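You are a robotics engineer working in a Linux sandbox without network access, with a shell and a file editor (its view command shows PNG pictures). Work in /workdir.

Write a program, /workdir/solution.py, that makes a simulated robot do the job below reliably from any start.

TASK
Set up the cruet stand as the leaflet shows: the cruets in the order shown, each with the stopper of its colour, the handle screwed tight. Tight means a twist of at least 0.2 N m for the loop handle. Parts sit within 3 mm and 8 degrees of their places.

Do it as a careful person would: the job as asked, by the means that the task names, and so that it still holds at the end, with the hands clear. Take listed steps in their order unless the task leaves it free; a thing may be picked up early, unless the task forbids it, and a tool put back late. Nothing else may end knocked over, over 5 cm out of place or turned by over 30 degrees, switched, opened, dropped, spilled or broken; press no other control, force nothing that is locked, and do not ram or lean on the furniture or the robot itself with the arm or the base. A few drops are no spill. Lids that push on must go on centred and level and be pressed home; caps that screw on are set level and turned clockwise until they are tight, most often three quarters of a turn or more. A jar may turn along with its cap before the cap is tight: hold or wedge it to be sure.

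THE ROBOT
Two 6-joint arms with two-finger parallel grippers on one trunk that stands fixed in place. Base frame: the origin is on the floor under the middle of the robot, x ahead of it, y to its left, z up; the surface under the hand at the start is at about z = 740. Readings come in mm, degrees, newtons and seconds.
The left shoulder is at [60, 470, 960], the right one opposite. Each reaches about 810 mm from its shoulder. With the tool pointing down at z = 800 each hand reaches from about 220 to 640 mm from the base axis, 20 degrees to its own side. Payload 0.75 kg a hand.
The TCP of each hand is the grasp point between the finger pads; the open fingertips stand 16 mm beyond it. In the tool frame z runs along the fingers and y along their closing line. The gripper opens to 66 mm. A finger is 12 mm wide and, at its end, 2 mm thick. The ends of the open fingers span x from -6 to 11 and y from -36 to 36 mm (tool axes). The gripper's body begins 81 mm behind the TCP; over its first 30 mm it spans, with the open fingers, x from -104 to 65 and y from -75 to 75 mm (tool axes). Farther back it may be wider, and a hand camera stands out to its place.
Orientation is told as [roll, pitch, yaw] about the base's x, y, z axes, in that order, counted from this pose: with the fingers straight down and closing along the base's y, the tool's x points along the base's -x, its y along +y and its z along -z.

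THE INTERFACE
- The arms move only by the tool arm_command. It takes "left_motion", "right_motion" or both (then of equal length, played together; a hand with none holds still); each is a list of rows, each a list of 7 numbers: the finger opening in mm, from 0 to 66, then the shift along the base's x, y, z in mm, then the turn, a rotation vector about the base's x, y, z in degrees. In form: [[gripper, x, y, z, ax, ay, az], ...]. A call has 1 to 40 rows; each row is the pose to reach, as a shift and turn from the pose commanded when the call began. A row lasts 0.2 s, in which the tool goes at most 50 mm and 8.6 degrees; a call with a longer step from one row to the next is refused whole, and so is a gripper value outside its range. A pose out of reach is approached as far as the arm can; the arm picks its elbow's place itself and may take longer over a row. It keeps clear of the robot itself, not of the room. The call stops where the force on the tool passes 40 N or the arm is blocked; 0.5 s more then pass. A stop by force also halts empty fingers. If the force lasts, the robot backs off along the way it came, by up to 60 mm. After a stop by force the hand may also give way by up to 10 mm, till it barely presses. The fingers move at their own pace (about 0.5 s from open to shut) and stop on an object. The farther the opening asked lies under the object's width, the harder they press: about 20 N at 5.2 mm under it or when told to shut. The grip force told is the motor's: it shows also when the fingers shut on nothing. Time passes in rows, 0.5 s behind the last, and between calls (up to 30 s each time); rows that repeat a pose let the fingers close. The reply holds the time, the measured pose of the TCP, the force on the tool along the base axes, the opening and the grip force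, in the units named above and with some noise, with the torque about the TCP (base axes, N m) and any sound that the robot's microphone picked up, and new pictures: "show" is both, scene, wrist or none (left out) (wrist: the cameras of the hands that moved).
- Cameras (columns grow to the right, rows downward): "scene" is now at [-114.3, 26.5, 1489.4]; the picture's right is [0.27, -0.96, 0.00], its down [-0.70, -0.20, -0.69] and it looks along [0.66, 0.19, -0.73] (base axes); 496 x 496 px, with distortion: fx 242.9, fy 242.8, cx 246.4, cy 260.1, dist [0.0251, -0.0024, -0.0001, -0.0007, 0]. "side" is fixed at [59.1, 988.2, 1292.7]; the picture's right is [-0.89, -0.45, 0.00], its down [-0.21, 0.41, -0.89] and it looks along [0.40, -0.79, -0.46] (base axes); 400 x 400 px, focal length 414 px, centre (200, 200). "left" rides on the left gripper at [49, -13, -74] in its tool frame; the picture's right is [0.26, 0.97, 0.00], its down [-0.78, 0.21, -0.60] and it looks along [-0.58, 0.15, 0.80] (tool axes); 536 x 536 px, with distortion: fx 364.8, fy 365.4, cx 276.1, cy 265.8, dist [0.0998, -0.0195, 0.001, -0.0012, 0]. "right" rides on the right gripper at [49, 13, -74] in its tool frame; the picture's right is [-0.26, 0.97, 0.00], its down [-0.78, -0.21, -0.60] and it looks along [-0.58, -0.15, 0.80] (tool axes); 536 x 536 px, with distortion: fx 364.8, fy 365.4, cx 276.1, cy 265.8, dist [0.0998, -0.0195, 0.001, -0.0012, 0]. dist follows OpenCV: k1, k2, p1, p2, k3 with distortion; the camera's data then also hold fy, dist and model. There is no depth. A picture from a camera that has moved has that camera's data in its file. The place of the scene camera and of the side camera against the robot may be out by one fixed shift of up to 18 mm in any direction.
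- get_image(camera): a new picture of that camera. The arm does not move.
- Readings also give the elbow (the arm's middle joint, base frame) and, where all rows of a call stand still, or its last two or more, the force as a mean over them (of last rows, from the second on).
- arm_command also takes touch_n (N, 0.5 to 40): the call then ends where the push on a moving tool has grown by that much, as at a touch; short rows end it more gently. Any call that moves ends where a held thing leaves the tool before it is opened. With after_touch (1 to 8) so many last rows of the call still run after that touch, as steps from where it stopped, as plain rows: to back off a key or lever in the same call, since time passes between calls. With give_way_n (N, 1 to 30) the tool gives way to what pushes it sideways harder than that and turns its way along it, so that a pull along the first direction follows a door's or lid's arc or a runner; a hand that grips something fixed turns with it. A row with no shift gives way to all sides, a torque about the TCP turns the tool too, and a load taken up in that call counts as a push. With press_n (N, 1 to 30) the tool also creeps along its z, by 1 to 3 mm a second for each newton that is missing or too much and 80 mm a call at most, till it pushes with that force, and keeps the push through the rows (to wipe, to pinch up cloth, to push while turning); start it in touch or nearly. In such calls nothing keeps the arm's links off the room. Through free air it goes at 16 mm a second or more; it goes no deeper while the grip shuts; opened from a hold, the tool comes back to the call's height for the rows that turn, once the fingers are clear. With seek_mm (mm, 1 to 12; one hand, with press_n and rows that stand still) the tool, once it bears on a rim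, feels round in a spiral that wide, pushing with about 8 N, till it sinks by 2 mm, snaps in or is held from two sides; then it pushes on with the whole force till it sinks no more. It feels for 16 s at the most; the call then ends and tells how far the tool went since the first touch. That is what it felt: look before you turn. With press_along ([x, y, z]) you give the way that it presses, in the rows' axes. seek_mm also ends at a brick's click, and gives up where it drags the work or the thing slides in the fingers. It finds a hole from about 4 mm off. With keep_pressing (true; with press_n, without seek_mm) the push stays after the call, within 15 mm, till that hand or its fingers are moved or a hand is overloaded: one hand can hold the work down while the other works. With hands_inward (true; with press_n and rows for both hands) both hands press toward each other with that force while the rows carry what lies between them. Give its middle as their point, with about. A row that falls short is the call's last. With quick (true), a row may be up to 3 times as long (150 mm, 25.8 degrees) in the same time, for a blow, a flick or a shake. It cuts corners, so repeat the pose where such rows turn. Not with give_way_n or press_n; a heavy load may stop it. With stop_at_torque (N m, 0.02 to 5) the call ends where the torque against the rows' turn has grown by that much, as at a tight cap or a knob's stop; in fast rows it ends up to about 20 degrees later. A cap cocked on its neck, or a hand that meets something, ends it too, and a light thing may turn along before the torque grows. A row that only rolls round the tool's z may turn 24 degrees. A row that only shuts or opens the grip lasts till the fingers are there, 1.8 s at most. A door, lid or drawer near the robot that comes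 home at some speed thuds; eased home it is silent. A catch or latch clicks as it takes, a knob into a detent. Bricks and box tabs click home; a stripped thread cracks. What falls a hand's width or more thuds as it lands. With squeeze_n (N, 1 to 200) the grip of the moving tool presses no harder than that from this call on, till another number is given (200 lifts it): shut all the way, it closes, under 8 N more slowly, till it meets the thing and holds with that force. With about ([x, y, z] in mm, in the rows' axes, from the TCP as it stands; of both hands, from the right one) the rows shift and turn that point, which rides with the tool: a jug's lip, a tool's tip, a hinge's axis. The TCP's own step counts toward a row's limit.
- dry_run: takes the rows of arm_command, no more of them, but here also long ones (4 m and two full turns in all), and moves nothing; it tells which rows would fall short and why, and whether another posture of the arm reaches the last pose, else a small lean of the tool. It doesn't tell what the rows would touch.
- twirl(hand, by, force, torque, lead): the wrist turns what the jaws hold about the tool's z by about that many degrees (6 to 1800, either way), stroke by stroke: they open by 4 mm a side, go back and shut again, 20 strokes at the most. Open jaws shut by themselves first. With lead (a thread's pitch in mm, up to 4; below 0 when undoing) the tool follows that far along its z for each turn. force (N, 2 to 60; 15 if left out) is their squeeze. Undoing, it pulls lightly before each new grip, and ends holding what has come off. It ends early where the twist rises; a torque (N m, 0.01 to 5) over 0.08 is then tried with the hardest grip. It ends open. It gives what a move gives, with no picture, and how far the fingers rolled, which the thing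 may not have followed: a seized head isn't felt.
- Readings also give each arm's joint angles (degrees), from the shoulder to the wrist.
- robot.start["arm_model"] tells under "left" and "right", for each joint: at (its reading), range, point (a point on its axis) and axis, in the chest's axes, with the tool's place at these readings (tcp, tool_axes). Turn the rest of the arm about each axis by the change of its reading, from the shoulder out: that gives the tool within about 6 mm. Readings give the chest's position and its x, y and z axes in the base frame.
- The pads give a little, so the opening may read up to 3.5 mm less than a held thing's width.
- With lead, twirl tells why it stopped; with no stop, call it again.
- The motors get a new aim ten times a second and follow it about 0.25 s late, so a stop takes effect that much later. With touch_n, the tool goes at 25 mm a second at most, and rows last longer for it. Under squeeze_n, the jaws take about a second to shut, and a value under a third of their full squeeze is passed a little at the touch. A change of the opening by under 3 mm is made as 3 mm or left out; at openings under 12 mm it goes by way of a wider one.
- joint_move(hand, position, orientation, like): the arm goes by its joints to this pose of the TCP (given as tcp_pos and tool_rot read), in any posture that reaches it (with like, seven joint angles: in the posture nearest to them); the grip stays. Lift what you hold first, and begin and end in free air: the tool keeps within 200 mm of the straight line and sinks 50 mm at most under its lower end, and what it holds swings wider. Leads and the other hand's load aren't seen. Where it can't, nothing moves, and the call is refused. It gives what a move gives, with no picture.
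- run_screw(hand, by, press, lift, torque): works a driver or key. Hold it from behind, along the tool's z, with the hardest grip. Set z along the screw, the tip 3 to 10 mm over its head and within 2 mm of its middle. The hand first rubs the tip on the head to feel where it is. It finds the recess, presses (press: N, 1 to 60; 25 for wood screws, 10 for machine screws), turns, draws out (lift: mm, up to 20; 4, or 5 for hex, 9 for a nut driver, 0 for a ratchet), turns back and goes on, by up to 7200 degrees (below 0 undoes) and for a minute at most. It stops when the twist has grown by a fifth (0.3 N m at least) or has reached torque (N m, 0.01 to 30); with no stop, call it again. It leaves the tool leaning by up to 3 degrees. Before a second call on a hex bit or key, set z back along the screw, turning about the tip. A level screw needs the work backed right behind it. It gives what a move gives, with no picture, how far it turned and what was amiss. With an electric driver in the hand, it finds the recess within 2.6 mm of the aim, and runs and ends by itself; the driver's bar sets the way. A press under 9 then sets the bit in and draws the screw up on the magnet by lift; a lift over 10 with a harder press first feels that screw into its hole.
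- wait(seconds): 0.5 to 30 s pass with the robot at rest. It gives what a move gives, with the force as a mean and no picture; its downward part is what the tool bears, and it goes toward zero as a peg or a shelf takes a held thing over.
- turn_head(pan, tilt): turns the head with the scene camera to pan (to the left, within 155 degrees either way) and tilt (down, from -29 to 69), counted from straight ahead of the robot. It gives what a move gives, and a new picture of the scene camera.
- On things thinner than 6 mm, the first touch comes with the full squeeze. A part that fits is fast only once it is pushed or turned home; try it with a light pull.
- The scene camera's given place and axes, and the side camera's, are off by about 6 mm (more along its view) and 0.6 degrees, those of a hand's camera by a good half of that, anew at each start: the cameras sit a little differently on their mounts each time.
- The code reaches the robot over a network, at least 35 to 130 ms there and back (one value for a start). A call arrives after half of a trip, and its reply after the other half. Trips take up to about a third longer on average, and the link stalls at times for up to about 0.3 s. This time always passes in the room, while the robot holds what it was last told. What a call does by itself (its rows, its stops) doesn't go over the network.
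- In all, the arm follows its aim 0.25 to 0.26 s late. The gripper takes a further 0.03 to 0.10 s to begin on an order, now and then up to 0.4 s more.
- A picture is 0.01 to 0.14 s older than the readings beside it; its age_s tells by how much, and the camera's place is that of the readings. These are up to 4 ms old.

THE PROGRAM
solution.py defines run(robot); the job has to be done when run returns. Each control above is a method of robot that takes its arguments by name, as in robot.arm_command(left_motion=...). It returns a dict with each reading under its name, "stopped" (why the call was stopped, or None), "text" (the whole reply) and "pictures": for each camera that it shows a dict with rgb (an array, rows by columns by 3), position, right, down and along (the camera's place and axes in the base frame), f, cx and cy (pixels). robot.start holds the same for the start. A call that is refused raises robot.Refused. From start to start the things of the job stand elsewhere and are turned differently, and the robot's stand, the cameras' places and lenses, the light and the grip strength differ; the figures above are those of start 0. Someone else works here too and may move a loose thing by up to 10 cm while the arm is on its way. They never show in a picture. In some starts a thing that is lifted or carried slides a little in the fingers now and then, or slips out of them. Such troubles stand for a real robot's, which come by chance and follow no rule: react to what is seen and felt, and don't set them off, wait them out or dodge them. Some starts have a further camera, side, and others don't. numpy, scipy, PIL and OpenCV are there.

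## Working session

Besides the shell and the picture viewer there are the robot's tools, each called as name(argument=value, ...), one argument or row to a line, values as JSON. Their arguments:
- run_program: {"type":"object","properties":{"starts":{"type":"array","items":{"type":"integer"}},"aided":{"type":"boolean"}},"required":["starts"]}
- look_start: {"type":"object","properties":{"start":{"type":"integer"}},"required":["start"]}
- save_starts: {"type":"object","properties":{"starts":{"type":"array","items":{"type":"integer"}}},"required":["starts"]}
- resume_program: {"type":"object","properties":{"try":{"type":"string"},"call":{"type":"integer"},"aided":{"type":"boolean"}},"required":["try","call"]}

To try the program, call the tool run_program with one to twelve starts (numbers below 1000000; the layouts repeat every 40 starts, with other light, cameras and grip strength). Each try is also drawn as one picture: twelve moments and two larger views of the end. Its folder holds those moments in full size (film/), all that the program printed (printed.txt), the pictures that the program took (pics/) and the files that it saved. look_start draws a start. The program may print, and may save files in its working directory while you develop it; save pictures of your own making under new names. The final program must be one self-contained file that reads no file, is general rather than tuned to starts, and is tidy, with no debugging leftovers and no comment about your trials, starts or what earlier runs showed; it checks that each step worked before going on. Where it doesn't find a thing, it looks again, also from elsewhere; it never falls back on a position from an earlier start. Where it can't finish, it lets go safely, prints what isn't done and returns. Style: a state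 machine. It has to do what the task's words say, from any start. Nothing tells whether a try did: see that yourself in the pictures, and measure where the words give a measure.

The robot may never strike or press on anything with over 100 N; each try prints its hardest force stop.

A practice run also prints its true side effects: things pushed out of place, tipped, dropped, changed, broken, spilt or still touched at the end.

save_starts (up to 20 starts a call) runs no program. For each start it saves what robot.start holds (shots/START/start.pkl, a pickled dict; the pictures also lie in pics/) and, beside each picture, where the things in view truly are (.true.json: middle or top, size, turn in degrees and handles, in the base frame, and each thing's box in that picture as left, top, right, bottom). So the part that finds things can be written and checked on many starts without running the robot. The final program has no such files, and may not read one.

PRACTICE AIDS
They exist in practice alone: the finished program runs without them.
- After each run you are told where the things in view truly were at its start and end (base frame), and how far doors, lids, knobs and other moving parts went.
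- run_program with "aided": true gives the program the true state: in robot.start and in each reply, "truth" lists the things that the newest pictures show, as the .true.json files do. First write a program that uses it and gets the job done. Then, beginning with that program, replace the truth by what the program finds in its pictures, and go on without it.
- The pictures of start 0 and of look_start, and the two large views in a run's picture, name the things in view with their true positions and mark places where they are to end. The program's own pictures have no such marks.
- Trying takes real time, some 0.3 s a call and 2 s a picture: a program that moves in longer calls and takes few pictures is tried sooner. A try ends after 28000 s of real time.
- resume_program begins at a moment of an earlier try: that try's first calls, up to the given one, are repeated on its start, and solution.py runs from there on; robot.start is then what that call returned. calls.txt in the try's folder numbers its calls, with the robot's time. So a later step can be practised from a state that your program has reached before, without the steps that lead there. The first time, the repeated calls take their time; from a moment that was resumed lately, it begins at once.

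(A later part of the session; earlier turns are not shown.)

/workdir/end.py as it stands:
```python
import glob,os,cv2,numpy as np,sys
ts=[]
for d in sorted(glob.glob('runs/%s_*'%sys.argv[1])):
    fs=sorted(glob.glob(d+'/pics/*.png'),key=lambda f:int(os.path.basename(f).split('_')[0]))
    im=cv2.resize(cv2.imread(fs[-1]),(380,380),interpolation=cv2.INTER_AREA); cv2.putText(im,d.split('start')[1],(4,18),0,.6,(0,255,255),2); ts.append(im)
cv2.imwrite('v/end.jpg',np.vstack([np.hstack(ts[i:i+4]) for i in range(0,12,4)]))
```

View /workdir/v/end.jpg

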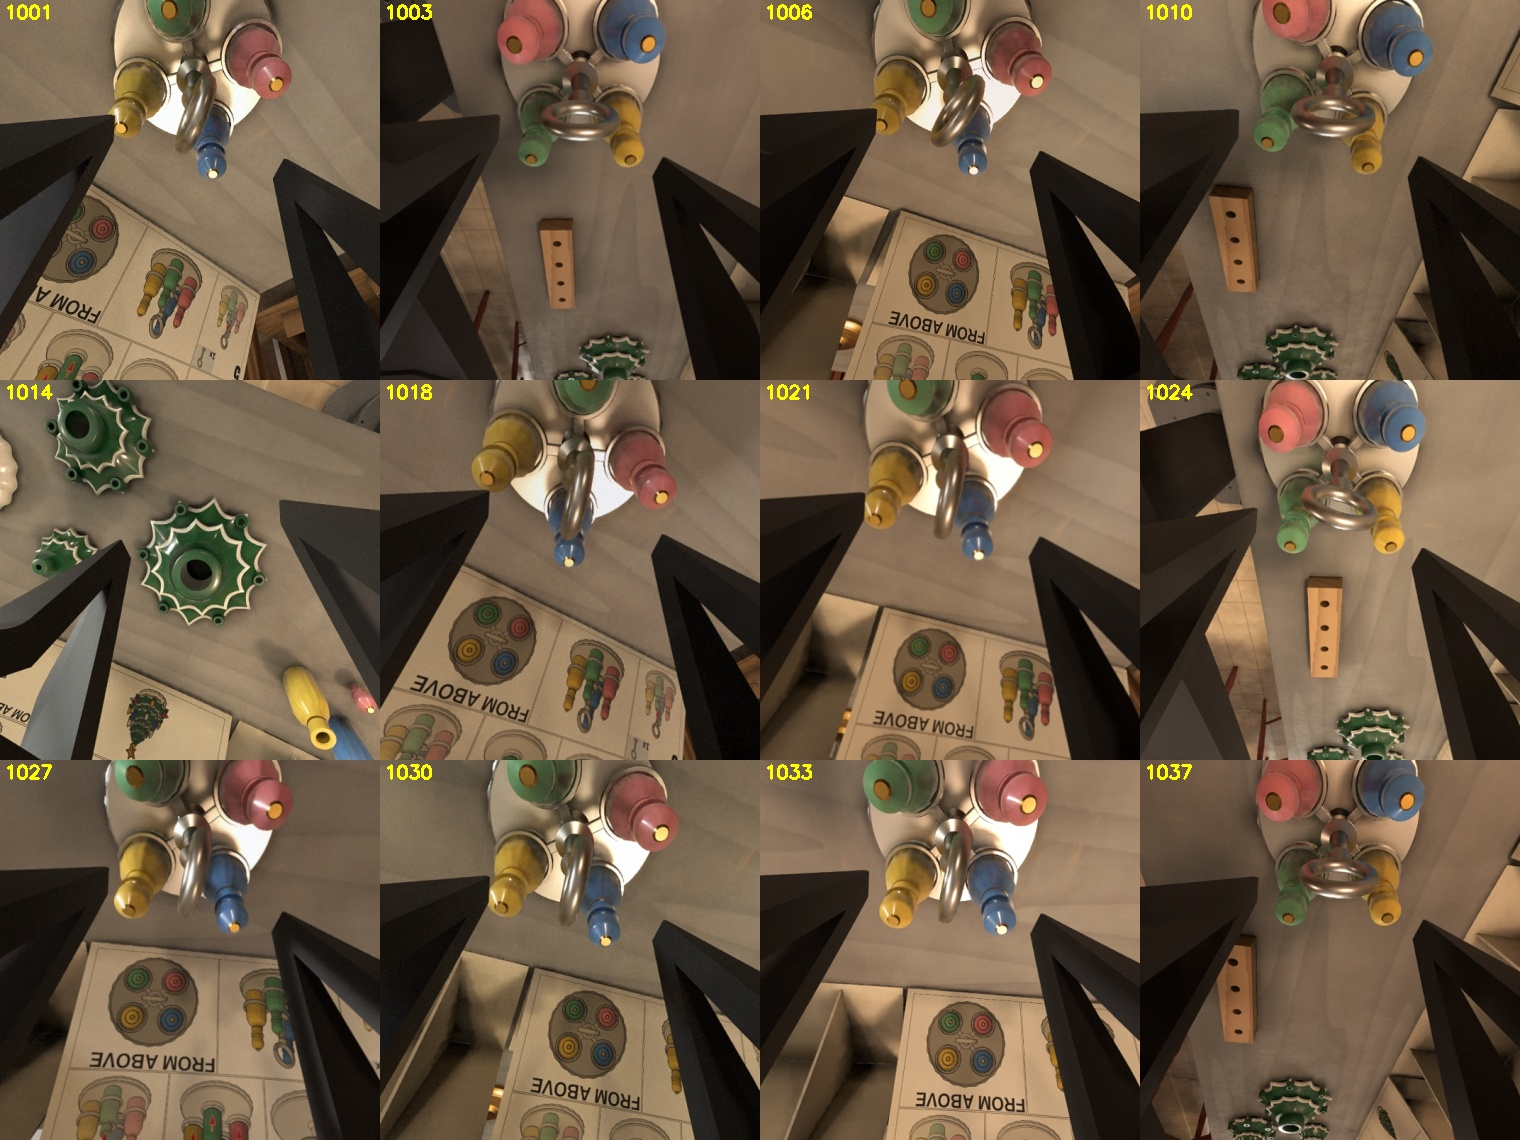

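run_program(
  starts=[1042,1044,1047,1049,1052,1055,1057,1060,1063,1066,1072,1078],
)

```text
start 1042: the program ran to its end; ended at 1351 s after 784 calls; force stops 0; side effects: none; picture: runs/052_start1042/film.png
truly, at the start (base frame, mm): cruet stand middle [397.0, 223.0, 778.0], turned 166.0 degrees; ring frame middle [383.0, 454.0, 751.0], turned -137.0 degrees; pink cruet middle [506.0, -142.0, 785.0], turned -34.0 degrees; pink stopper middle [428.0, -27.0, 759.0], turned 104.0 degrees; green cruet middle [432.0, 78.0, 785.0], turned -22.0 degrees; green stopper middle [292.0, -51.0, 759.0], turned -141.0 degrees; yellow cruet middle [546.0, 38.0, 785.0], turned 92.0 degrees; yellow stopper middle [566.0, 134.0, 759.0], turned -177.0 degrees; blue cruet middle [414.0, -219.0, 785.0], turned 157.0 degrees; blue stopper middle [567.0, -102.0, 759.0], turned 133.0 degrees; loop handle middle [337.0, 66.0, 749.0], turned 103.0 degrees; drilled stopper block middle [345.0, -75.0, 752.0], turned -90.0 degrees
truly, at the end (base frame, mm): cruet stand middle [397.0, 223.0, 778.0], turned 166.0 degrees; ring frame middle [397.0, 223.0, 793.0], turned 170.0 degrees; pink cruet middle [371.0, 262.0, 801.0], turned 98.0 degrees; pink stopper middle [371.0, 262.0, 851.0], turned 74.0 degrees; green cruet middle [358.0, 197.0, 801.0], turned 9.0 degrees; green stopper middle [359.0, 197.0, 851.0], turned -140.0 degrees; yellow cruet middle [424.0, 185.0, 801.0], turned 14.0 degrees; yellow stopper middle [424.0, 184.0, 851.0], turned 153.0 degrees; blue cruet middle [435.0, 250.0, 801.0], turned -115.0 degrees; blue stopper middle [436.0, 250.0, 851.0], turned 165.0 degrees; loop handle middle [397.0, 223.0, 855.0], turned -169.0 degrees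; large tree tier middle [450.0, -390.0, 770.0], turned -79.0 degrees; medium tree tier middle [360.0, -550.0, 769.0], turned -79.0 degrees; pointed tree top middle [510.0, -550.0, 771.0], turned -79.0 degrees; tree leaflet middle [724.0, -481.0, 873.0], turned -90.0 degrees; cruet leaflet middle [724.0, 379.0, 873.0], turned -90.0 degrees
Setback: the right arm was stopped: stopped in row 4 (right hand): the held thing left the tool; the commanded pose is now the measured one
Setback: the blue cruet slipped out of the fingers
The handle took a twist of 0.39 N m.
The cruet stand is set up.

start 1044: the program ran to its end; ended at 1021 s after 545 calls; force stops 0; side effects: none; picture: runs/052_start1044/film.png
truly, at the start (base frame, mm): cruet stand middle [471.0, 93.0, 778.0], turned -76.0 degrees; ring frame middle [496.0, 320.0, 751.0], turned 62.0 degrees; pink cruet middle [413.0, -124.0, 785.0], turned -57.0 degrees; pink stopper middle [285.0, -288.0, 750.0], turned -81.0 degrees; green cruet middle [333.0, 62.0, 785.0], turned -120.0 degrees; green stopper middle [497.0, -57.0, 759.0], turned 73.0 degrees; yellow cruet middle [468.0, -196.0, 785.0], turned -86.0 degrees; yellow stopper middle [282.0, -171.0, 759.0], turned 86.0 degrees; blue cruet middle [319.0, 140.0, 785.0], turned -22.0 degrees; blue stopper middle [424.0, -348.0, 759.0], turned -6.0 degrees; loop handle middle [339.0, 251.0, 749.0], turned 121.0 degrees; drilled stopper block middle [345.0, -175.0, 752.0], turned -90.0 degrees; candelabra leaflet middle [726.0, -149.0, 873.0], turned 90.0 degrees
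truly, at the end (base frame, mm): cruet stand middle [448.0, 129.0, 778.0], turned -76.0 degrees; ring frame middle [447.0, 129.0, 793.0], turned -76.0 degrees; pink cruet middle [408.0, 154.0, 801.0], turned 18.0 degrees; pink stopper middle [408.0, 155.0, 851.0], turned 165.0 degrees; green cruet middle [423.0, 90.0, 801.0], turned -111.0 degrees; green stopper middle [423.0, 90.0, 851.0], turned 59.0 degrees; yellow cruet middle [487.0, 105.0, 801.0], turned -53.0 degrees; yellow stopper middle [487.0, 106.0, 851.0], turned 72.0 degrees; blue cruet middle [472.0, 169.0, 801.0], turned -51.0 degrees; blue stopper middle [472.0, 169.0, 851.0], turned 20.0 degrees; loop handle middle [448.0, 129.0, 855.0], turned 177.0 degrees; large tree tier middle [450.0, -490.0, 770.0], turned -79.0 degrees; medium tree tier middle [360.0, -650.0, 769.0], turned -79.0 degrees; pointed tree top middle [510.0, -650.0, 771.0], turned -79.0 degrees; drilled stopper block middle [345.0, -175.0, 752.0], turned -90.0 degrees; tree leaflet middle [723.0, -581.0, 873.0], turned -90.0 degrees
The handle took a twist of 0.37 N m.
The cruet stand is set up.

start 1047: the program ran to its end; ended at 1277 s after 784 calls; force stops 0; side effects: none; picture: runs/052_start1047/film.png
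truly, at the start (base frame, mm): cruet stand middle [554.0, 195.0, 778.0], turned -81.0 degrees; ring frame middle [436.0, 415.0, 751.0], turned 168.0 degrees; pink cruet middle [309.0, 80.0, 785.0], turned -28.0 degrees; pink stopper middle [336.0, -110.0, 759.0], turned -45.0 degrees; green cruet middle [487.0, -131.0, 785.0], turned 29.0 degrees; green stopper middle [342.0, -265.0, 759.0], turned 78.0 degrees; yellow cruet middle [602.0, -68.0, 785.0], turned -53.0 degrees; yellow stopper middle [389.0, 135.0, 759.0], turned 83.0 degrees; blue cruet middle [519.0, -221.0, 785.0], turned -111.0 degrees; blue stopper middle [527.0, 35.0, 759.0], turned 89.0 degrees; loop handle middle [604.0, 34.0, 749.0], turned 11.0 degrees; drilled stopper block middle [395.0, -75.0, 752.0], turned -90.0 degrees; large tree tier middle [500.0, -390.0, 770.0], turned -79.0 degrees; candelabra leaflet middle [776.0, -49.0, 873.0], turned 90.0 degrees; medium tree tier middle [410.0, -550.0, 769.0], turned -79.0 degrees
truly, at the end (base frame, mm): cruet stand middle [504.0, 224.0, 778.0], turned -82.0 degrees; ring frame middle [504.0, 224.0, 793.0], turned -172.0 degrees; pink cruet middle [467.0, 253.0, 801.0], turned -4.0 degrees; pink stopper middle [467.0, 253.0, 851.0], turned -89.0 degrees; green cruet middle [476.0, 187.0, 801.0], turned 25.0 degrees; green stopper middle [476.0, 187.0, 851.0], turned -87.0 degrees; yellow cruet middle [541.0, 196.0, 801.0], turned 52.0 degrees; yellow stopper middle [541.0, 196.0, 851.0], turned 40.0 degrees; blue cruet middle [533.0, 261.0, 801.0], turned -21.0 degrees; blue stopper middle [533.0, 261.0, 851.0], turned 123.0 degrees; loop handle middle [650.0, 135.0, 750.0], turned 96.0 degrees; medium tree tier middle [410.0, -550.0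, 769.0], turned -79.0 degrees; large tree tier middle [500.0, -390.0, 770.0], turned -79.0 degrees; pointed tree top middle [560.0, -550.0, 771.0], turned -79.0 degrees; tree leaflet middle [774.0, -481.0, 873.0], turned -90.0 degrees; drilled stopper block middle [395.0, -75.0, 752.0], turned -90.0 degrees
Setback: the blue stopper did not go home
Setback: the left arm was stopped: stopped in row 7 (left hand): the held thing left the tool; the commanded pose is now the measured one
No way to go on was found; looking again.
No way to go on was found; looking again.
No way to go on was found; looking again.
No way to go on was found; looking again.
No way to go on was found; looking again.
No way to go on was found; looking again.
No way to go on was found; looking again.
No way to go on was found; looking again.
No way to go on was found; looking again.
No way to go on was found; looking again.
No way to go on was found; looking again.
Not done: the handle is not in its place; the handle is not tight

start 1049: the program ran to its end; ended at 1355 s after 773 calls; force stops 0; side effects: none; picture: runs/052_start1049/film.png
truly, at the start (base frame, mm): cruet stand middle [508.0, 29.0, 778.0], turned -89.0 degrees; ring frame middle [528.0, 262.0, 751.0], turned 117.0 degrees; pink cruet middle [368.0, -26.0, 785.0], turned 136.0 degrees; pink stopper middle [456.0, -351.0, 759.0], turned -19.0 degrees; green cruet middle [493.0, -244.0, 785.0], turned 82.0 degrees; green stopper middle [457.0, -172.0, 759.0], turned -180.0 degrees; yellow cruet middle [478.0, -108.0, 785.0], turned 124.0 degrees; yellow stopper middle [361.0, 75.0, 759.0], turned 98.0 degrees; blue cruet middle [550.0, -156.0, 785.0], turned -35.0 degrees; blue stopper middle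 [513.0, -361.0, 759.0], turned 163.0 degrees; loop handle middle [388.0, 181.0, 749.0], turned -172.0 degrees; drilled stopper block middle [395.0, -175.0, 752.0], turned -90.0 degrees; large tree tier middle [500.0, -490.0, 770.0], turned -79.0 degrees; candelabra leaflet middle [776.0, -149.0, 873.0], turned 90.0 degrees
truly, at the end (base frame, mm): cruet stand middle [507.0, 199.0, 778.0], turned -84.0 degrees; ring frame middle [507.0, 199.0, 793.0], turned 5.0 degrees; pink cruet middle [472.0, 230.0, 801.0], turned 126.0 degrees; pink stopper middle [472.0, 230.0, 851.0], turned 144.0 degrees; green cruet middle [477.0, 164.0, 801.0], turned 126.0 degrees; green stopper middle [477.0, 164.0, 851.0], turned -150.0 degrees; yellow cruet middle [543.0, 170.0, 801.0], turned -162.0 degrees; yellow stopper middle [543.0, 170.0, 851.0], turned 67.0 degrees; blue cruet middle [538.0, 235.0, 801.0], turned 134.0 degrees; blue stopper middle [538.0, 235.0, 851.0], turned 119.0 degrees; loop handle middle [507.0, 199.0, 855.0], turned -174.0 degrees; large tree tier middle [500.0, -490.0, 770.0], turned -79.0 degrees; medium tree tier middle [410.0, -650.0, 769.0], turned -79.0 degrees; drilled stopper block middle [395.0, -175.0, 752.0], turned -90.0 degrees; pointed tree top middle [560.0, -650.0, 771.0], turned -79.0 degrees
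Setback: the blue cruet slipped out of the fingers
The handle took a twist of 0.36 N m.
The cruet stand is set up.

start 1052: the program ran to its end; ended at 1000 s after 567 calls; force stops 0; side effects: none; picture: runs/052_start1052/film.png
truly, at the start (base frame, mm): cruet stand middle [496.0, 236.0, 778.0], turned 36.0 degrees; ring frame middle [507.0, 446.0, 751.0], turned 168.0 degrees; pink cruet middle [320.0, -248.0, 785.0], turned 18.0 degrees; pink stopper middle [354.0, 198.0, 759.0], turned 27.0 degrees; green cruet middle [580.0, -224.0, 785.0], turned 93.0 degrees; green stopper middle [442.0, 5.0, 759.0], turned -172.0 degrees; yellow cruet middle [472.0, 71.0, 785.0], turned 94.0 degrees; yellow stopper middle [292.0, 66.0, 759.0], turned 103.0 degrees; blue cruet middle [498.0, -65.0, 785.0], turned 48.0 degrees; blue stopper middle [439.0, -199.0, 759.0], turned -116.0 degrees; loop handle middle [350.0, 411.0, 749.0], turned 87.0 degrees; drilled stopper block middle [345.0, -75.0, 752.0], turned -90.0 degrees; large tree tier middle [450.0, -390.0, 770.0], turned -79.0 degrees; candelabra leaflet middle [726.0, -49.0, 873.0], turned 90.0 degrees
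truly, at the end (base frame, mm): cruet stand middle [495.0, 237.0, 778.0], turned 36.0 degrees; ring frame middle [495.0, 237.0, 793.0], turned 126.0 degrees; pink cruet middle [449.0, 244.0, 801.0], turned -55.0 degrees; pink stopper middle [449.0, 244.0, 851.0], turned -18.0 degrees; green cruet middle [488.0, 190.0, 801.0], turned -178.0 degrees; green stopper middle [488.0, 190.0, 851.0], turned -159.0 degrees; yellow cruet middle [541.0, 230.0, 801.0], turned 157.0 degrees; yellow stopper middle [541.0, 230.0, 851.0], turned 59.0 degrees; blue cruet middle [502.0, 282.0, 801.0], turned 141.0 degrees; blue stopper middle [503.0, 282.0, 851.0], turned 20.0 degrees; loop handle middle [495.0, 237.0, 855.0], turned 22.0 degrees; large tree tier middle [450.0, -390.0, 770.0], turned -79.0 degrees; medium tree tier middle [360.0, -550.0, 769.0], turned -79.0 degrees; pointed tree top middle [510.0, -550.0, 771.0], turned -79.0 degrees; cruet leaflet middle [724.0, 379.0, 873.0], turned -90.0 degrees; tree leaflet middle [724.0, -481.0, 873.0], turned -90.0 degrees
The handle took a twist of 0.37 N m.
The cruet stand is set up.

start 1055: the program ran to its end; ended at 1207 s after 662 calls; force stops 0; side effects: none; picture: runs/052_start1055/film.png
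truly, at the start (base frame, mm): cruet stand middle [450.0, 15.0, 778.0], turned -90.0 degrees; ring frame middle [522.0, 288.0, 751.0], turned 84.0 degrees; pink cruet middle [313.0, -46.0, 785.0], turned -85.0 degrees; pink stopper middle [582.0, 74.0, 759.0], turned -113.0 degrees; green cruet middle [296.0, 67.0, 785.0], turned -17.0 degrees; green stopper middle [450.0, -126.0, 759.0], turned 135.0 degrees; yellow cruet middle [572.0, -115.0, 785.0], turned 124.0 degrees; yellow stopper middle [290.0, 3.0, 759.0], turned -160.0 degrees; blue cruet middle [517.0, -303.0, 785.0], turned -138.0 degrees; blue stopper middle [282.0, -337.0, 759.0], turned 13.0 degrees; loop handle middle [373.0, 177.0, 749.0], turned -144.0 degrees; drilled stopper block middle [345.0, -225.0, 752.0], turned -90.0 degrees; cruet leaflet middle [724.0, 229.0, 873.0], turned -90.0 degrees
truly, at the end (base frame, mm): cruet stand middle [410.0, 113.0, 778.0], turned -91.0 degrees; ring frame middle [410.0, 113.0, 793.0], turned 87.0 degrees; pink cruet middle [379.0, 147.0, 801.0], turned -71.0 degrees; pink stopper middle [379.0, 147.0, 851.0], turned -37.0 degrees; green cruet middle [376.0, 82.0, 801.0], turned -2.0 degrees; green stopper middle [376.0, 82.0, 851.0], turned -146.0 degrees; yellow cruet middle [442.0, 78.0, 801.0], turned -131.0 degrees; yellow stopper middle [441.0, 77.0, 851.0], turned 1.0 degrees; blue cruet middle [445.0, 144.0, 801.0], turned -35.0 degrees; blue stopper middle [445.0, 144.0, 851.0], turned -120.0 degrees; loop handle middle [410.0, 113.0, 855.0], turned 167.0 degrees; large tree tier middle [450.0, -540.0, 770.0], turned -79.0 degrees; drilled stopper block middle [345.0, -225.0, 752.0], turned -90.0 degrees; medium tree tier middle [360.0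, -700.0, 769.0], turned -79.0 degrees; pointed tree top middle [510.0, -700.0, 771.0], turned -79.0 degrees; tree leaflet middle [724.0, -631.0, 873.0], turned -90.0 degrees
Setback: the fingers closed to 16.8 mm on the yellow stopper
Setback: the fingers closed to 16.8 mm on the yellow stopper
The handle took a twist of 0.43 N m.
The cruet stand is set up.

start 1057: the program ran to its end; ended at 1178 s after 661 calls; force stops 0; side effects: none; picture: runs/052_start1057/film.png
truly, at the start (base frame, mm): cruet stand middle [528.0, 46.0, 778.0], turned 125.0 degrees; ring frame middle [491.0, 243.0, 751.0], turned 6.0 degrees; pink cruet middle [609.0, -264.0, 785.0], turned -112.0 degrees; pink stopper middle [341.0, 17.0, 759.0], turned -95.0 degrees; green cruet middle [356.0, -68.0, 785.0], turned -52.0 degrees; green stopper middle [514.0, -297.0, 759.0], turned -106.0 degrees; yellow cruet middle [498.0, -229.0, 785.0], turned -146.0 degrees; yellow stopper middle [557.0, -366.0, 759.0], turned 10.0 degrees; blue cruet middle [604.0, -130.0, 785.0], turned 11.0 degrees; blue stopper middle [370.0, 112.0, 759.0], turned -70.0 degrees; loop handle middle [331.0, 192.0, 748.0], turned -104.0 degrees; drilled stopper block middle [395.0, -225.0, 752.0], turned -90.0 degrees
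truly, at the end (base frame, mm): cruet stand middle [487.0, 161.0, 778.0], turned 121.0 degrees; ring frame middle [487.0, 161.0, 793.0], turned -150.0 degrees; pink cruet middle [442.0, 173.0, 801.0], turned -140.0 degrees; pink stopper middle [442.0, 173.0, 851.0], turned -138.0 degrees; green cruet middle [475.0, 116.0, 801.0], turned -53.0 degrees; green stopper middle [475.0, 117.0, 851.0], turned 30.0 degrees; yellow cruet middle [532.0, 150.0, 801.0], turned -146.0 degrees; yellow stopper middle [532.0, 149.0, 851.0], turned 12.0 degrees; blue cruet middle [498.0, 206.0, 801.0], turned 72.0 degrees; blue stopper middle [498.0, 207.0, 851.0], turned -129.0 degrees; loop handle middle [487.0, 161.0, 855.0], turned -166.0 degrees; large tree tier middle [500.0, -540.0, 770.0], turned -79.0 degrees; drilled stopper block middle [395.0, -225.0, 752.0], turned -90.0 degrees; medium tree tier middle [410.0, -700.0, 769.0], turned -79.0 degrees; pointed tree top middle [560.0, -700.0, 771.0], turned -79.0 degrees
The handle took a twist of 0.39 N m.
The cruet stand is set up.

start 1060: the program ran to its end; ended at 947 s after 529 calls; force stops 0; side effects: none; picture: runs/052_start1060/film.png
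truly, at the start (base frame, mm): cruet stand middle [425.0, 84.0, 778.0], turned -162.0 degrees; ring frame middle [486.0, 283.0, 751.0], turned 60.0 degrees; pink cruet middle [578.0, -238.0, 785.0], turned -6.0 degrees; pink stopper middle [386.0, -378.0, 759.0], turned 54.0 degrees; green cruet middle [440.0, -108.0, 785.0], turned 171.0 degrees; green stopper middle [432.0, -411.0, 759.0], turned 144.0 degrees; yellow cruet middle [569.0, -95.0, 785.0], turned 63.0 degrees; yellow stopper middle [297.0, -192.0, 759.0], turned 33.0 degrees; blue cruet middle [474.0, -227.0, 785.0], turned 133.0 degrees; blue stopper middle [289.0, 7.0, 759.0], turned 14.0 degrees; loop handle middle [324.0, -80.0, 749.0], turned 59.0 degrees; drilled stopper block middle [345.0, -225.0, 752.0], turned -90.0 degrees; cruet leaflet middle [724.0, 229.0, 873.0], turned -90.0 degrees
truly, at the end (base frame, mm): cruet stand middle [424.0, 84.0, 778.0], turned -162.0 degrees; ring frame middle [424.0, 84.0, 793.0], turned -75.0 degrees; pink cruet middle [384.0, 107.0, 801.0], turned 51.0 degrees; pink stopper middle [384.0, 107.0, 851.0], turned -158.0 degrees; green cruet middle [401.0, 44.0, 801.0], turned -131.0 degrees; green stopper middle [401.0, 44.0, 851.0], turned -81.0 degrees; yellow cruet middle [465.0, 61.0, 801.0], turned 94.0 degrees; yellow stopper middle [465.0, 61.0, 851.0], turned -88.0 degrees; blue cruet middle [448.0, 125.0, 801.0], turned 24.0 degrees; blue stopper middle [448.0, 125.0, 851.0], turned -15.0 degrees; loop handle middle [424.0, 84.0, 855.0], turned 169.0 degrees; large tree tier middle [450.0, -540.0, 770.0], turned -79.0 degrees; drilled stopper block middle [345.0, -225.0, 752.0], turned -90.0 degrees; medium tree tier middle [360.0, -700.0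, 769.0], turned -79.0 degrees; pointed tree top middle [510.0, -700.0, 771.0], turned -79.0 degrees; cruet leaflet middle [724.0, 229.0, 873.0], turned -90.0 degrees
The handle took a twist of 0.40 N m.
The cruet stand is set up.

start 1063: the program ran to its end; ended at 844 s after 479 calls; force stops 0; side effects: none; picture: runs/052_start1063/film.png
truly, at the start (base frame, mm): cruet stand middle [355.0, 75.0, 778.0], turned -88.0 degrees; ring frame middle [486.0, 342.0, 751.0], turned 29.0 degrees; pink cruet middle [513.0, -260.0, 785.0], turned 21.0 degrees; pink stopper middle [419.0, -69.0, 759.0], turned -135.0 degrees; green cruet middle [476.0, 191.0, 785.0], turned -140.0 degrees; green stopper middle [472.0, -168.0, 759.0], turned -83.0 degrees; yellow cruet middle [486.0, -76.0, 785.0], turned -27.0 degrees; yellow stopper middle [547.0, 159.0, 759.0], turned -20.0 degrees; blue cruet middle [518.0, 94.0, 785.0], turned 26.0 degrees; blue stopper middle [274.0, -144.0, 759.0], turned -167.0 degrees; loop handle middle [310.0, 224.0, 749.0], turned -52.0 degrees; drilled stopper block middle [345.0, -125.0, 752.0], turned -90.0 degrees
truly, at the end (base frame, mm): cruet stand middle [354.0, 76.0, 778.0], turned -89.0 degrees; ring frame middle [354.0, 76.0, 793.0], turned -1.0 degrees; pink cruet middle [321.0, 109.0, 801.0], turned 23.0 degrees; pink stopper middle [321.0, 109.0, 851.0], turned 179.0 degrees; green cruet middle [321.0, 44.0, 801.0], turned -172.0 degrees; green stopper middle [321.0, 44.0, 851.0], turned -9.0 degrees; yellow cruet middle [387.0, 41.0, 801.0], turned 67.0 degrees; yellow stopper middle [387.0, 42.0, 851.0], turned -21.0 degrees; blue cruet middle [388.0, 108.0, 801.0], turned -22.0 degrees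; blue stopper middle [388.0, 108.0, 851.0], turned 174.0 degrees; loop handle middle [354.0, 76.0, 855.0], turned 178.0 degrees; large tree tier middle [450.0, -440.0, 770.0], turned -79.0 degrees; medium tree tier middle [360.0, -600.0, 769.0], turned -79.0 degrees; pointed tree top middle [510.0, -600.0, 771.0], turned -79.0 degrees; drilled stopper block middle [345.0, -125.0, 752.0], turned -90.0 degrees; tree leaflet middle [723.0, -531.0, 873.0], turned -90.0 degrees
The handle took a twist of 0.42 N m.
The cruet stand is set up.

start 1066: the program ran to its end; ended at 966 s after 542 calls; force stops 0; side effects: none; picture: runs/052_start1066/film.png
truly, at the start (base frame, mm): cruet stand middle [501.0, 60.0, 778.0], turned -109.0 degrees; ring frame middle [498.0, 271.0, 751.0], turned -68.0 degrees; pink cruet middle [627.0, -107.0, 785.0], turned 51.0 degrees; pink stopper middle [612.0, -372.0, 759.0], turned -111.0 degrees; green cruet middle [543.0, -115.0, 785.0], turned -80.0 degrees; green stopper middle [417.0, -100.0, 759.0], turned -7.0 degrees; yellow cruet middle [559.0, -253.0, 785.0], turned 93.0 degrees; yellow stopper middle [371.0, -401.0, 759.0], turned 149.0 degrees; blue cruet middle [494.0, -195.0, 785.0], turned -98.0 degrees; blue stopper middle [561.0, -378.0, 759.0], turned 100.0 degrees; loop handle middle [323.0, -68.0, 746.0], turned 55.0 degrees; drilled stopper block middle [395.0, -225.0, 752.0], turned -90.0 degrees
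truly, at the end (base frame, mm): cruet stand middle [410.0, 72.0, 778.0], turned -109.0 degrees; ring frame middle [410.0, 72.0, 793.0], turned -109.0 degrees; pink cruet middle [388.0, 114.0, 801.0], turned 79.0 degrees; pink stopper middle [388.0, 114.0, 851.0], turned 9.0 degrees; green cruet middle [368.0, 52.0, 801.0], turned -51.0 degrees; green stopper middle [368.0, 52.0, 851.0], turned -16.0 degrees; yellow cruet middle [430.0, 31.0, 801.0], turned 97.0 degrees; yellow stopper middle [430.0, 31.0, 851.0], turned -60.0 degrees; blue cruet middle [451.0, 93.0, 801.0], turned 9.0 degrees; blue stopper middle [451.0, 93.0, 851.0], turned -155.0 degrees; loop handle middle [410.0, 72.0, 855.0], turned 32.0 degrees; large tree tier middle [500.0, -540.0, 770.0], turned -79.0 degrees; drilled stopper block middle [395.0, -225.0, 752.0], turned -90.0 degrees; medium tree tier middle [410.0, -700.0, 769.0], turned -79.0 degrees; pointed tree top middle [560.0, -700.0, 771.0], turned -79.0 degrees
Setback: the blue stopper did not go home
The handle took a twist of 0.49 N m.
The cruet stand is set up.

start 1072: the program ran to its end; ended at 1055 s after 571 calls; force stops 0; side effects: none; picture: runs/052_start1072/film.png
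truly, at the start (base frame, mm): cruet stand middle [493.0, 94.0, 778.0], turned 2.0 degrees; ring frame middle [583.0, 292.0, 751.0], turned -161.0 degrees; pink cruet middle [493.0, -118.0, 785.0], turned 97.0 degrees; pink stopper middle [361.0, -20.0, 751.0], turned 149.0 degrees; green cruet middle [459.0, -32.0, 785.0], turned -48.0 degrees; green stopper middle [546.0, -93.0, 759.0], turned 101.0 degrees; yellow cruet middle [391.0, -306.0, 785.0], turned 117.0 degrees; yellow stopper middle [615.0, -34.0, 759.0], turned -147.0 degrees; blue cruet middle [590.0, -217.0, 785.0], turned 5.0 degrees; blue stopper middle [447.0, 235.0, 759.0], turned 107.0 degrees; loop handle middle [416.0, 301.0, 749.0], turned -93.0 degrees; drilled stopper block middle [360.0, -143.0, 752.0], turned -95.0 degrees; large tree tier middle [500.0, -490.0, 770.0], turned -79.0 degrees; candelabra leaflet middle [776.0, -149.0, 873.0], turned 90.0 degrees
truly, at the end (base frame, mm): cruet stand middle [441.0, 117.0, 778.0], turned 1.0 degrees; ring frame middle [441.0, 117.0, 793.0], turned 88.0 degrees; pink cruet middle [409.0, 150.0, 801.0], turned -176.0 degrees; pink stopper middle [409.0, 151.0, 851.0], turned 134.0 degrees; green cruet middle [407.0, 85.0, 801.0], turned 44.0 degrees; green stopper middle [407.0, 85.0, 851.0], turned 86.0 degrees; yellow cruet middle [473.0, 83.0, 801.0], turned 91.0 degrees; yellow stopper middle [473.0, 83.0, 851.0], turned -134.0 degrees; blue cruet middle [475.0, 149.0, 801.0], turned 35.0 degrees; blue stopper middle [475.0, 149.0, 851.0], turned -178.0 degrees; loop handle middle [441.0, 117.0, 855.0], turned 128.0 degrees; large tree tier middle [500.0, -490.0, 770.0], turned -79.0 degrees; medium tree tier middle [410.0, -650.0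, 769.0], turned -79.0 degrees; pointed tree top middle [560.0, -650.0, 771.0], turned -79.0 degrees; drilled stopper block middle [360.0, -143.0, 752.0], turned -95.0 degrees
The handle took a twist of 0.39 N m.
The cruet stand is set up.

start 1078: the program ran to its end; ended at 1060 s after 606 calls; force stops 0; side effects: none; picture: runs/052_start1078/film.png
truly, at the start (base frame, mm): cruet stand middle [507.0, 87.0, 778.0], turned -85.0 degrees; ring frame middle [487.0, 402.0, 751.0], turned -60.0 degrees; pink cruet middle [552.0, -169.0, 785.0], turned -134.0 degrees; pink stopper middle [523.0, -104.0, 759.0], turned 172.0 degrees; green cruet middle [344.0, 20.0, 785.0], turned 87.0 degrees; green stopper middle [287.0, -217.0, 759.0], turned -107.0 degrees; yellow cruet middle [574.0, -275.0, 785.0], turned 120.0 degrees; yellow stopper middle [400.0, -60.0, 759.0], turned 37.0 degrees; blue cruet middle [374.0, -282.0, 785.0], turned 62.0 degrees; blue stopper middle [342.0, 93.0, 759.0], turned 90.0 degrees; loop handle middle [342.0, 194.0, 749.0], turned -93.0 degrees; drilled stopper block middle [345.0, -125.0, 752.0], turned -90.0 degrees; large tree tier middle [450.0, -440.0, 770.0], turned -79.0 degrees
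truly, at the end (base frame, mm): cruet stand middle [500.0, 160.0, 778.0], turned -87.0 degrees; ring frame middle [500.0, 160.0, 793.0], turned -90.0 degrees; pink cruet middle [467.0, 192.0, 801.0], turned -42.0 degrees; pink stopper middle [467.0, 193.0, 851.0], turned -179.0 degrees; green cruet middle [468.0, 127.0, 801.0], turned 103.0 degrees; green stopper middle [468.0, 127.0, 851.0], turned 133.0 degrees; yellow cruet middle [534.0, 127.0, 801.0], turned 136.0 degrees; yellow stopper middle [534.0, 127.0, 851.0], turned 49.0 degrees; blue cruet middle [534.0, 193.0, 801.0], turned 77.0 degrees; blue stopper middle [534.0, 193.0, 851.0], turned -180.0 degrees; loop handle middle [500.0, 160.0, 855.0], turned -168.0 degrees; large tree tier middle [450.0, -440.0, 770.0], turned -79.0 degrees; medium tree tier middle [360.0, -600.0, 769.0], turned -79.0 degrees; pointed tree top middle [510.0, -600.0, 771.0], turned -79.0 degrees; tree leaflet middle [723.0, -531.0, 873.0], turned -90.0 degrees; cruet leaflet middle [731.0, 334.0, 873.0], turned -91.0 degrees
The handle took a twist of 0.42 N m.
The cruet stand is set up.
```

```bash
cd /workdir && cmp solution.py final_051.py && echo same && wc -l solution.py src/*.py && awk 'length>120' solution.py | wc -l && grep -c "pickle\|truth\|open(" solution.py; python3 end.py 052; ls v | head -50
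```

```text
same
  2250 solution.py
   172 src/a_geom.py
   156 src/b_solids.py
    77 src/c_parts.py
   173 src/d_view.py
   205 src/e_arm.py
   106 src/f_world.py
   174 src/g_find.py
   271 src/h_scene.py
   316 src/i_plan.py
   600 src/j_job.py
  4500 total
0
0
a.jpg
a.png
b.jpg
b0.png
b1.png
cruet.png
end.jpg
end038.jpg
handle.png
stopper.png
```

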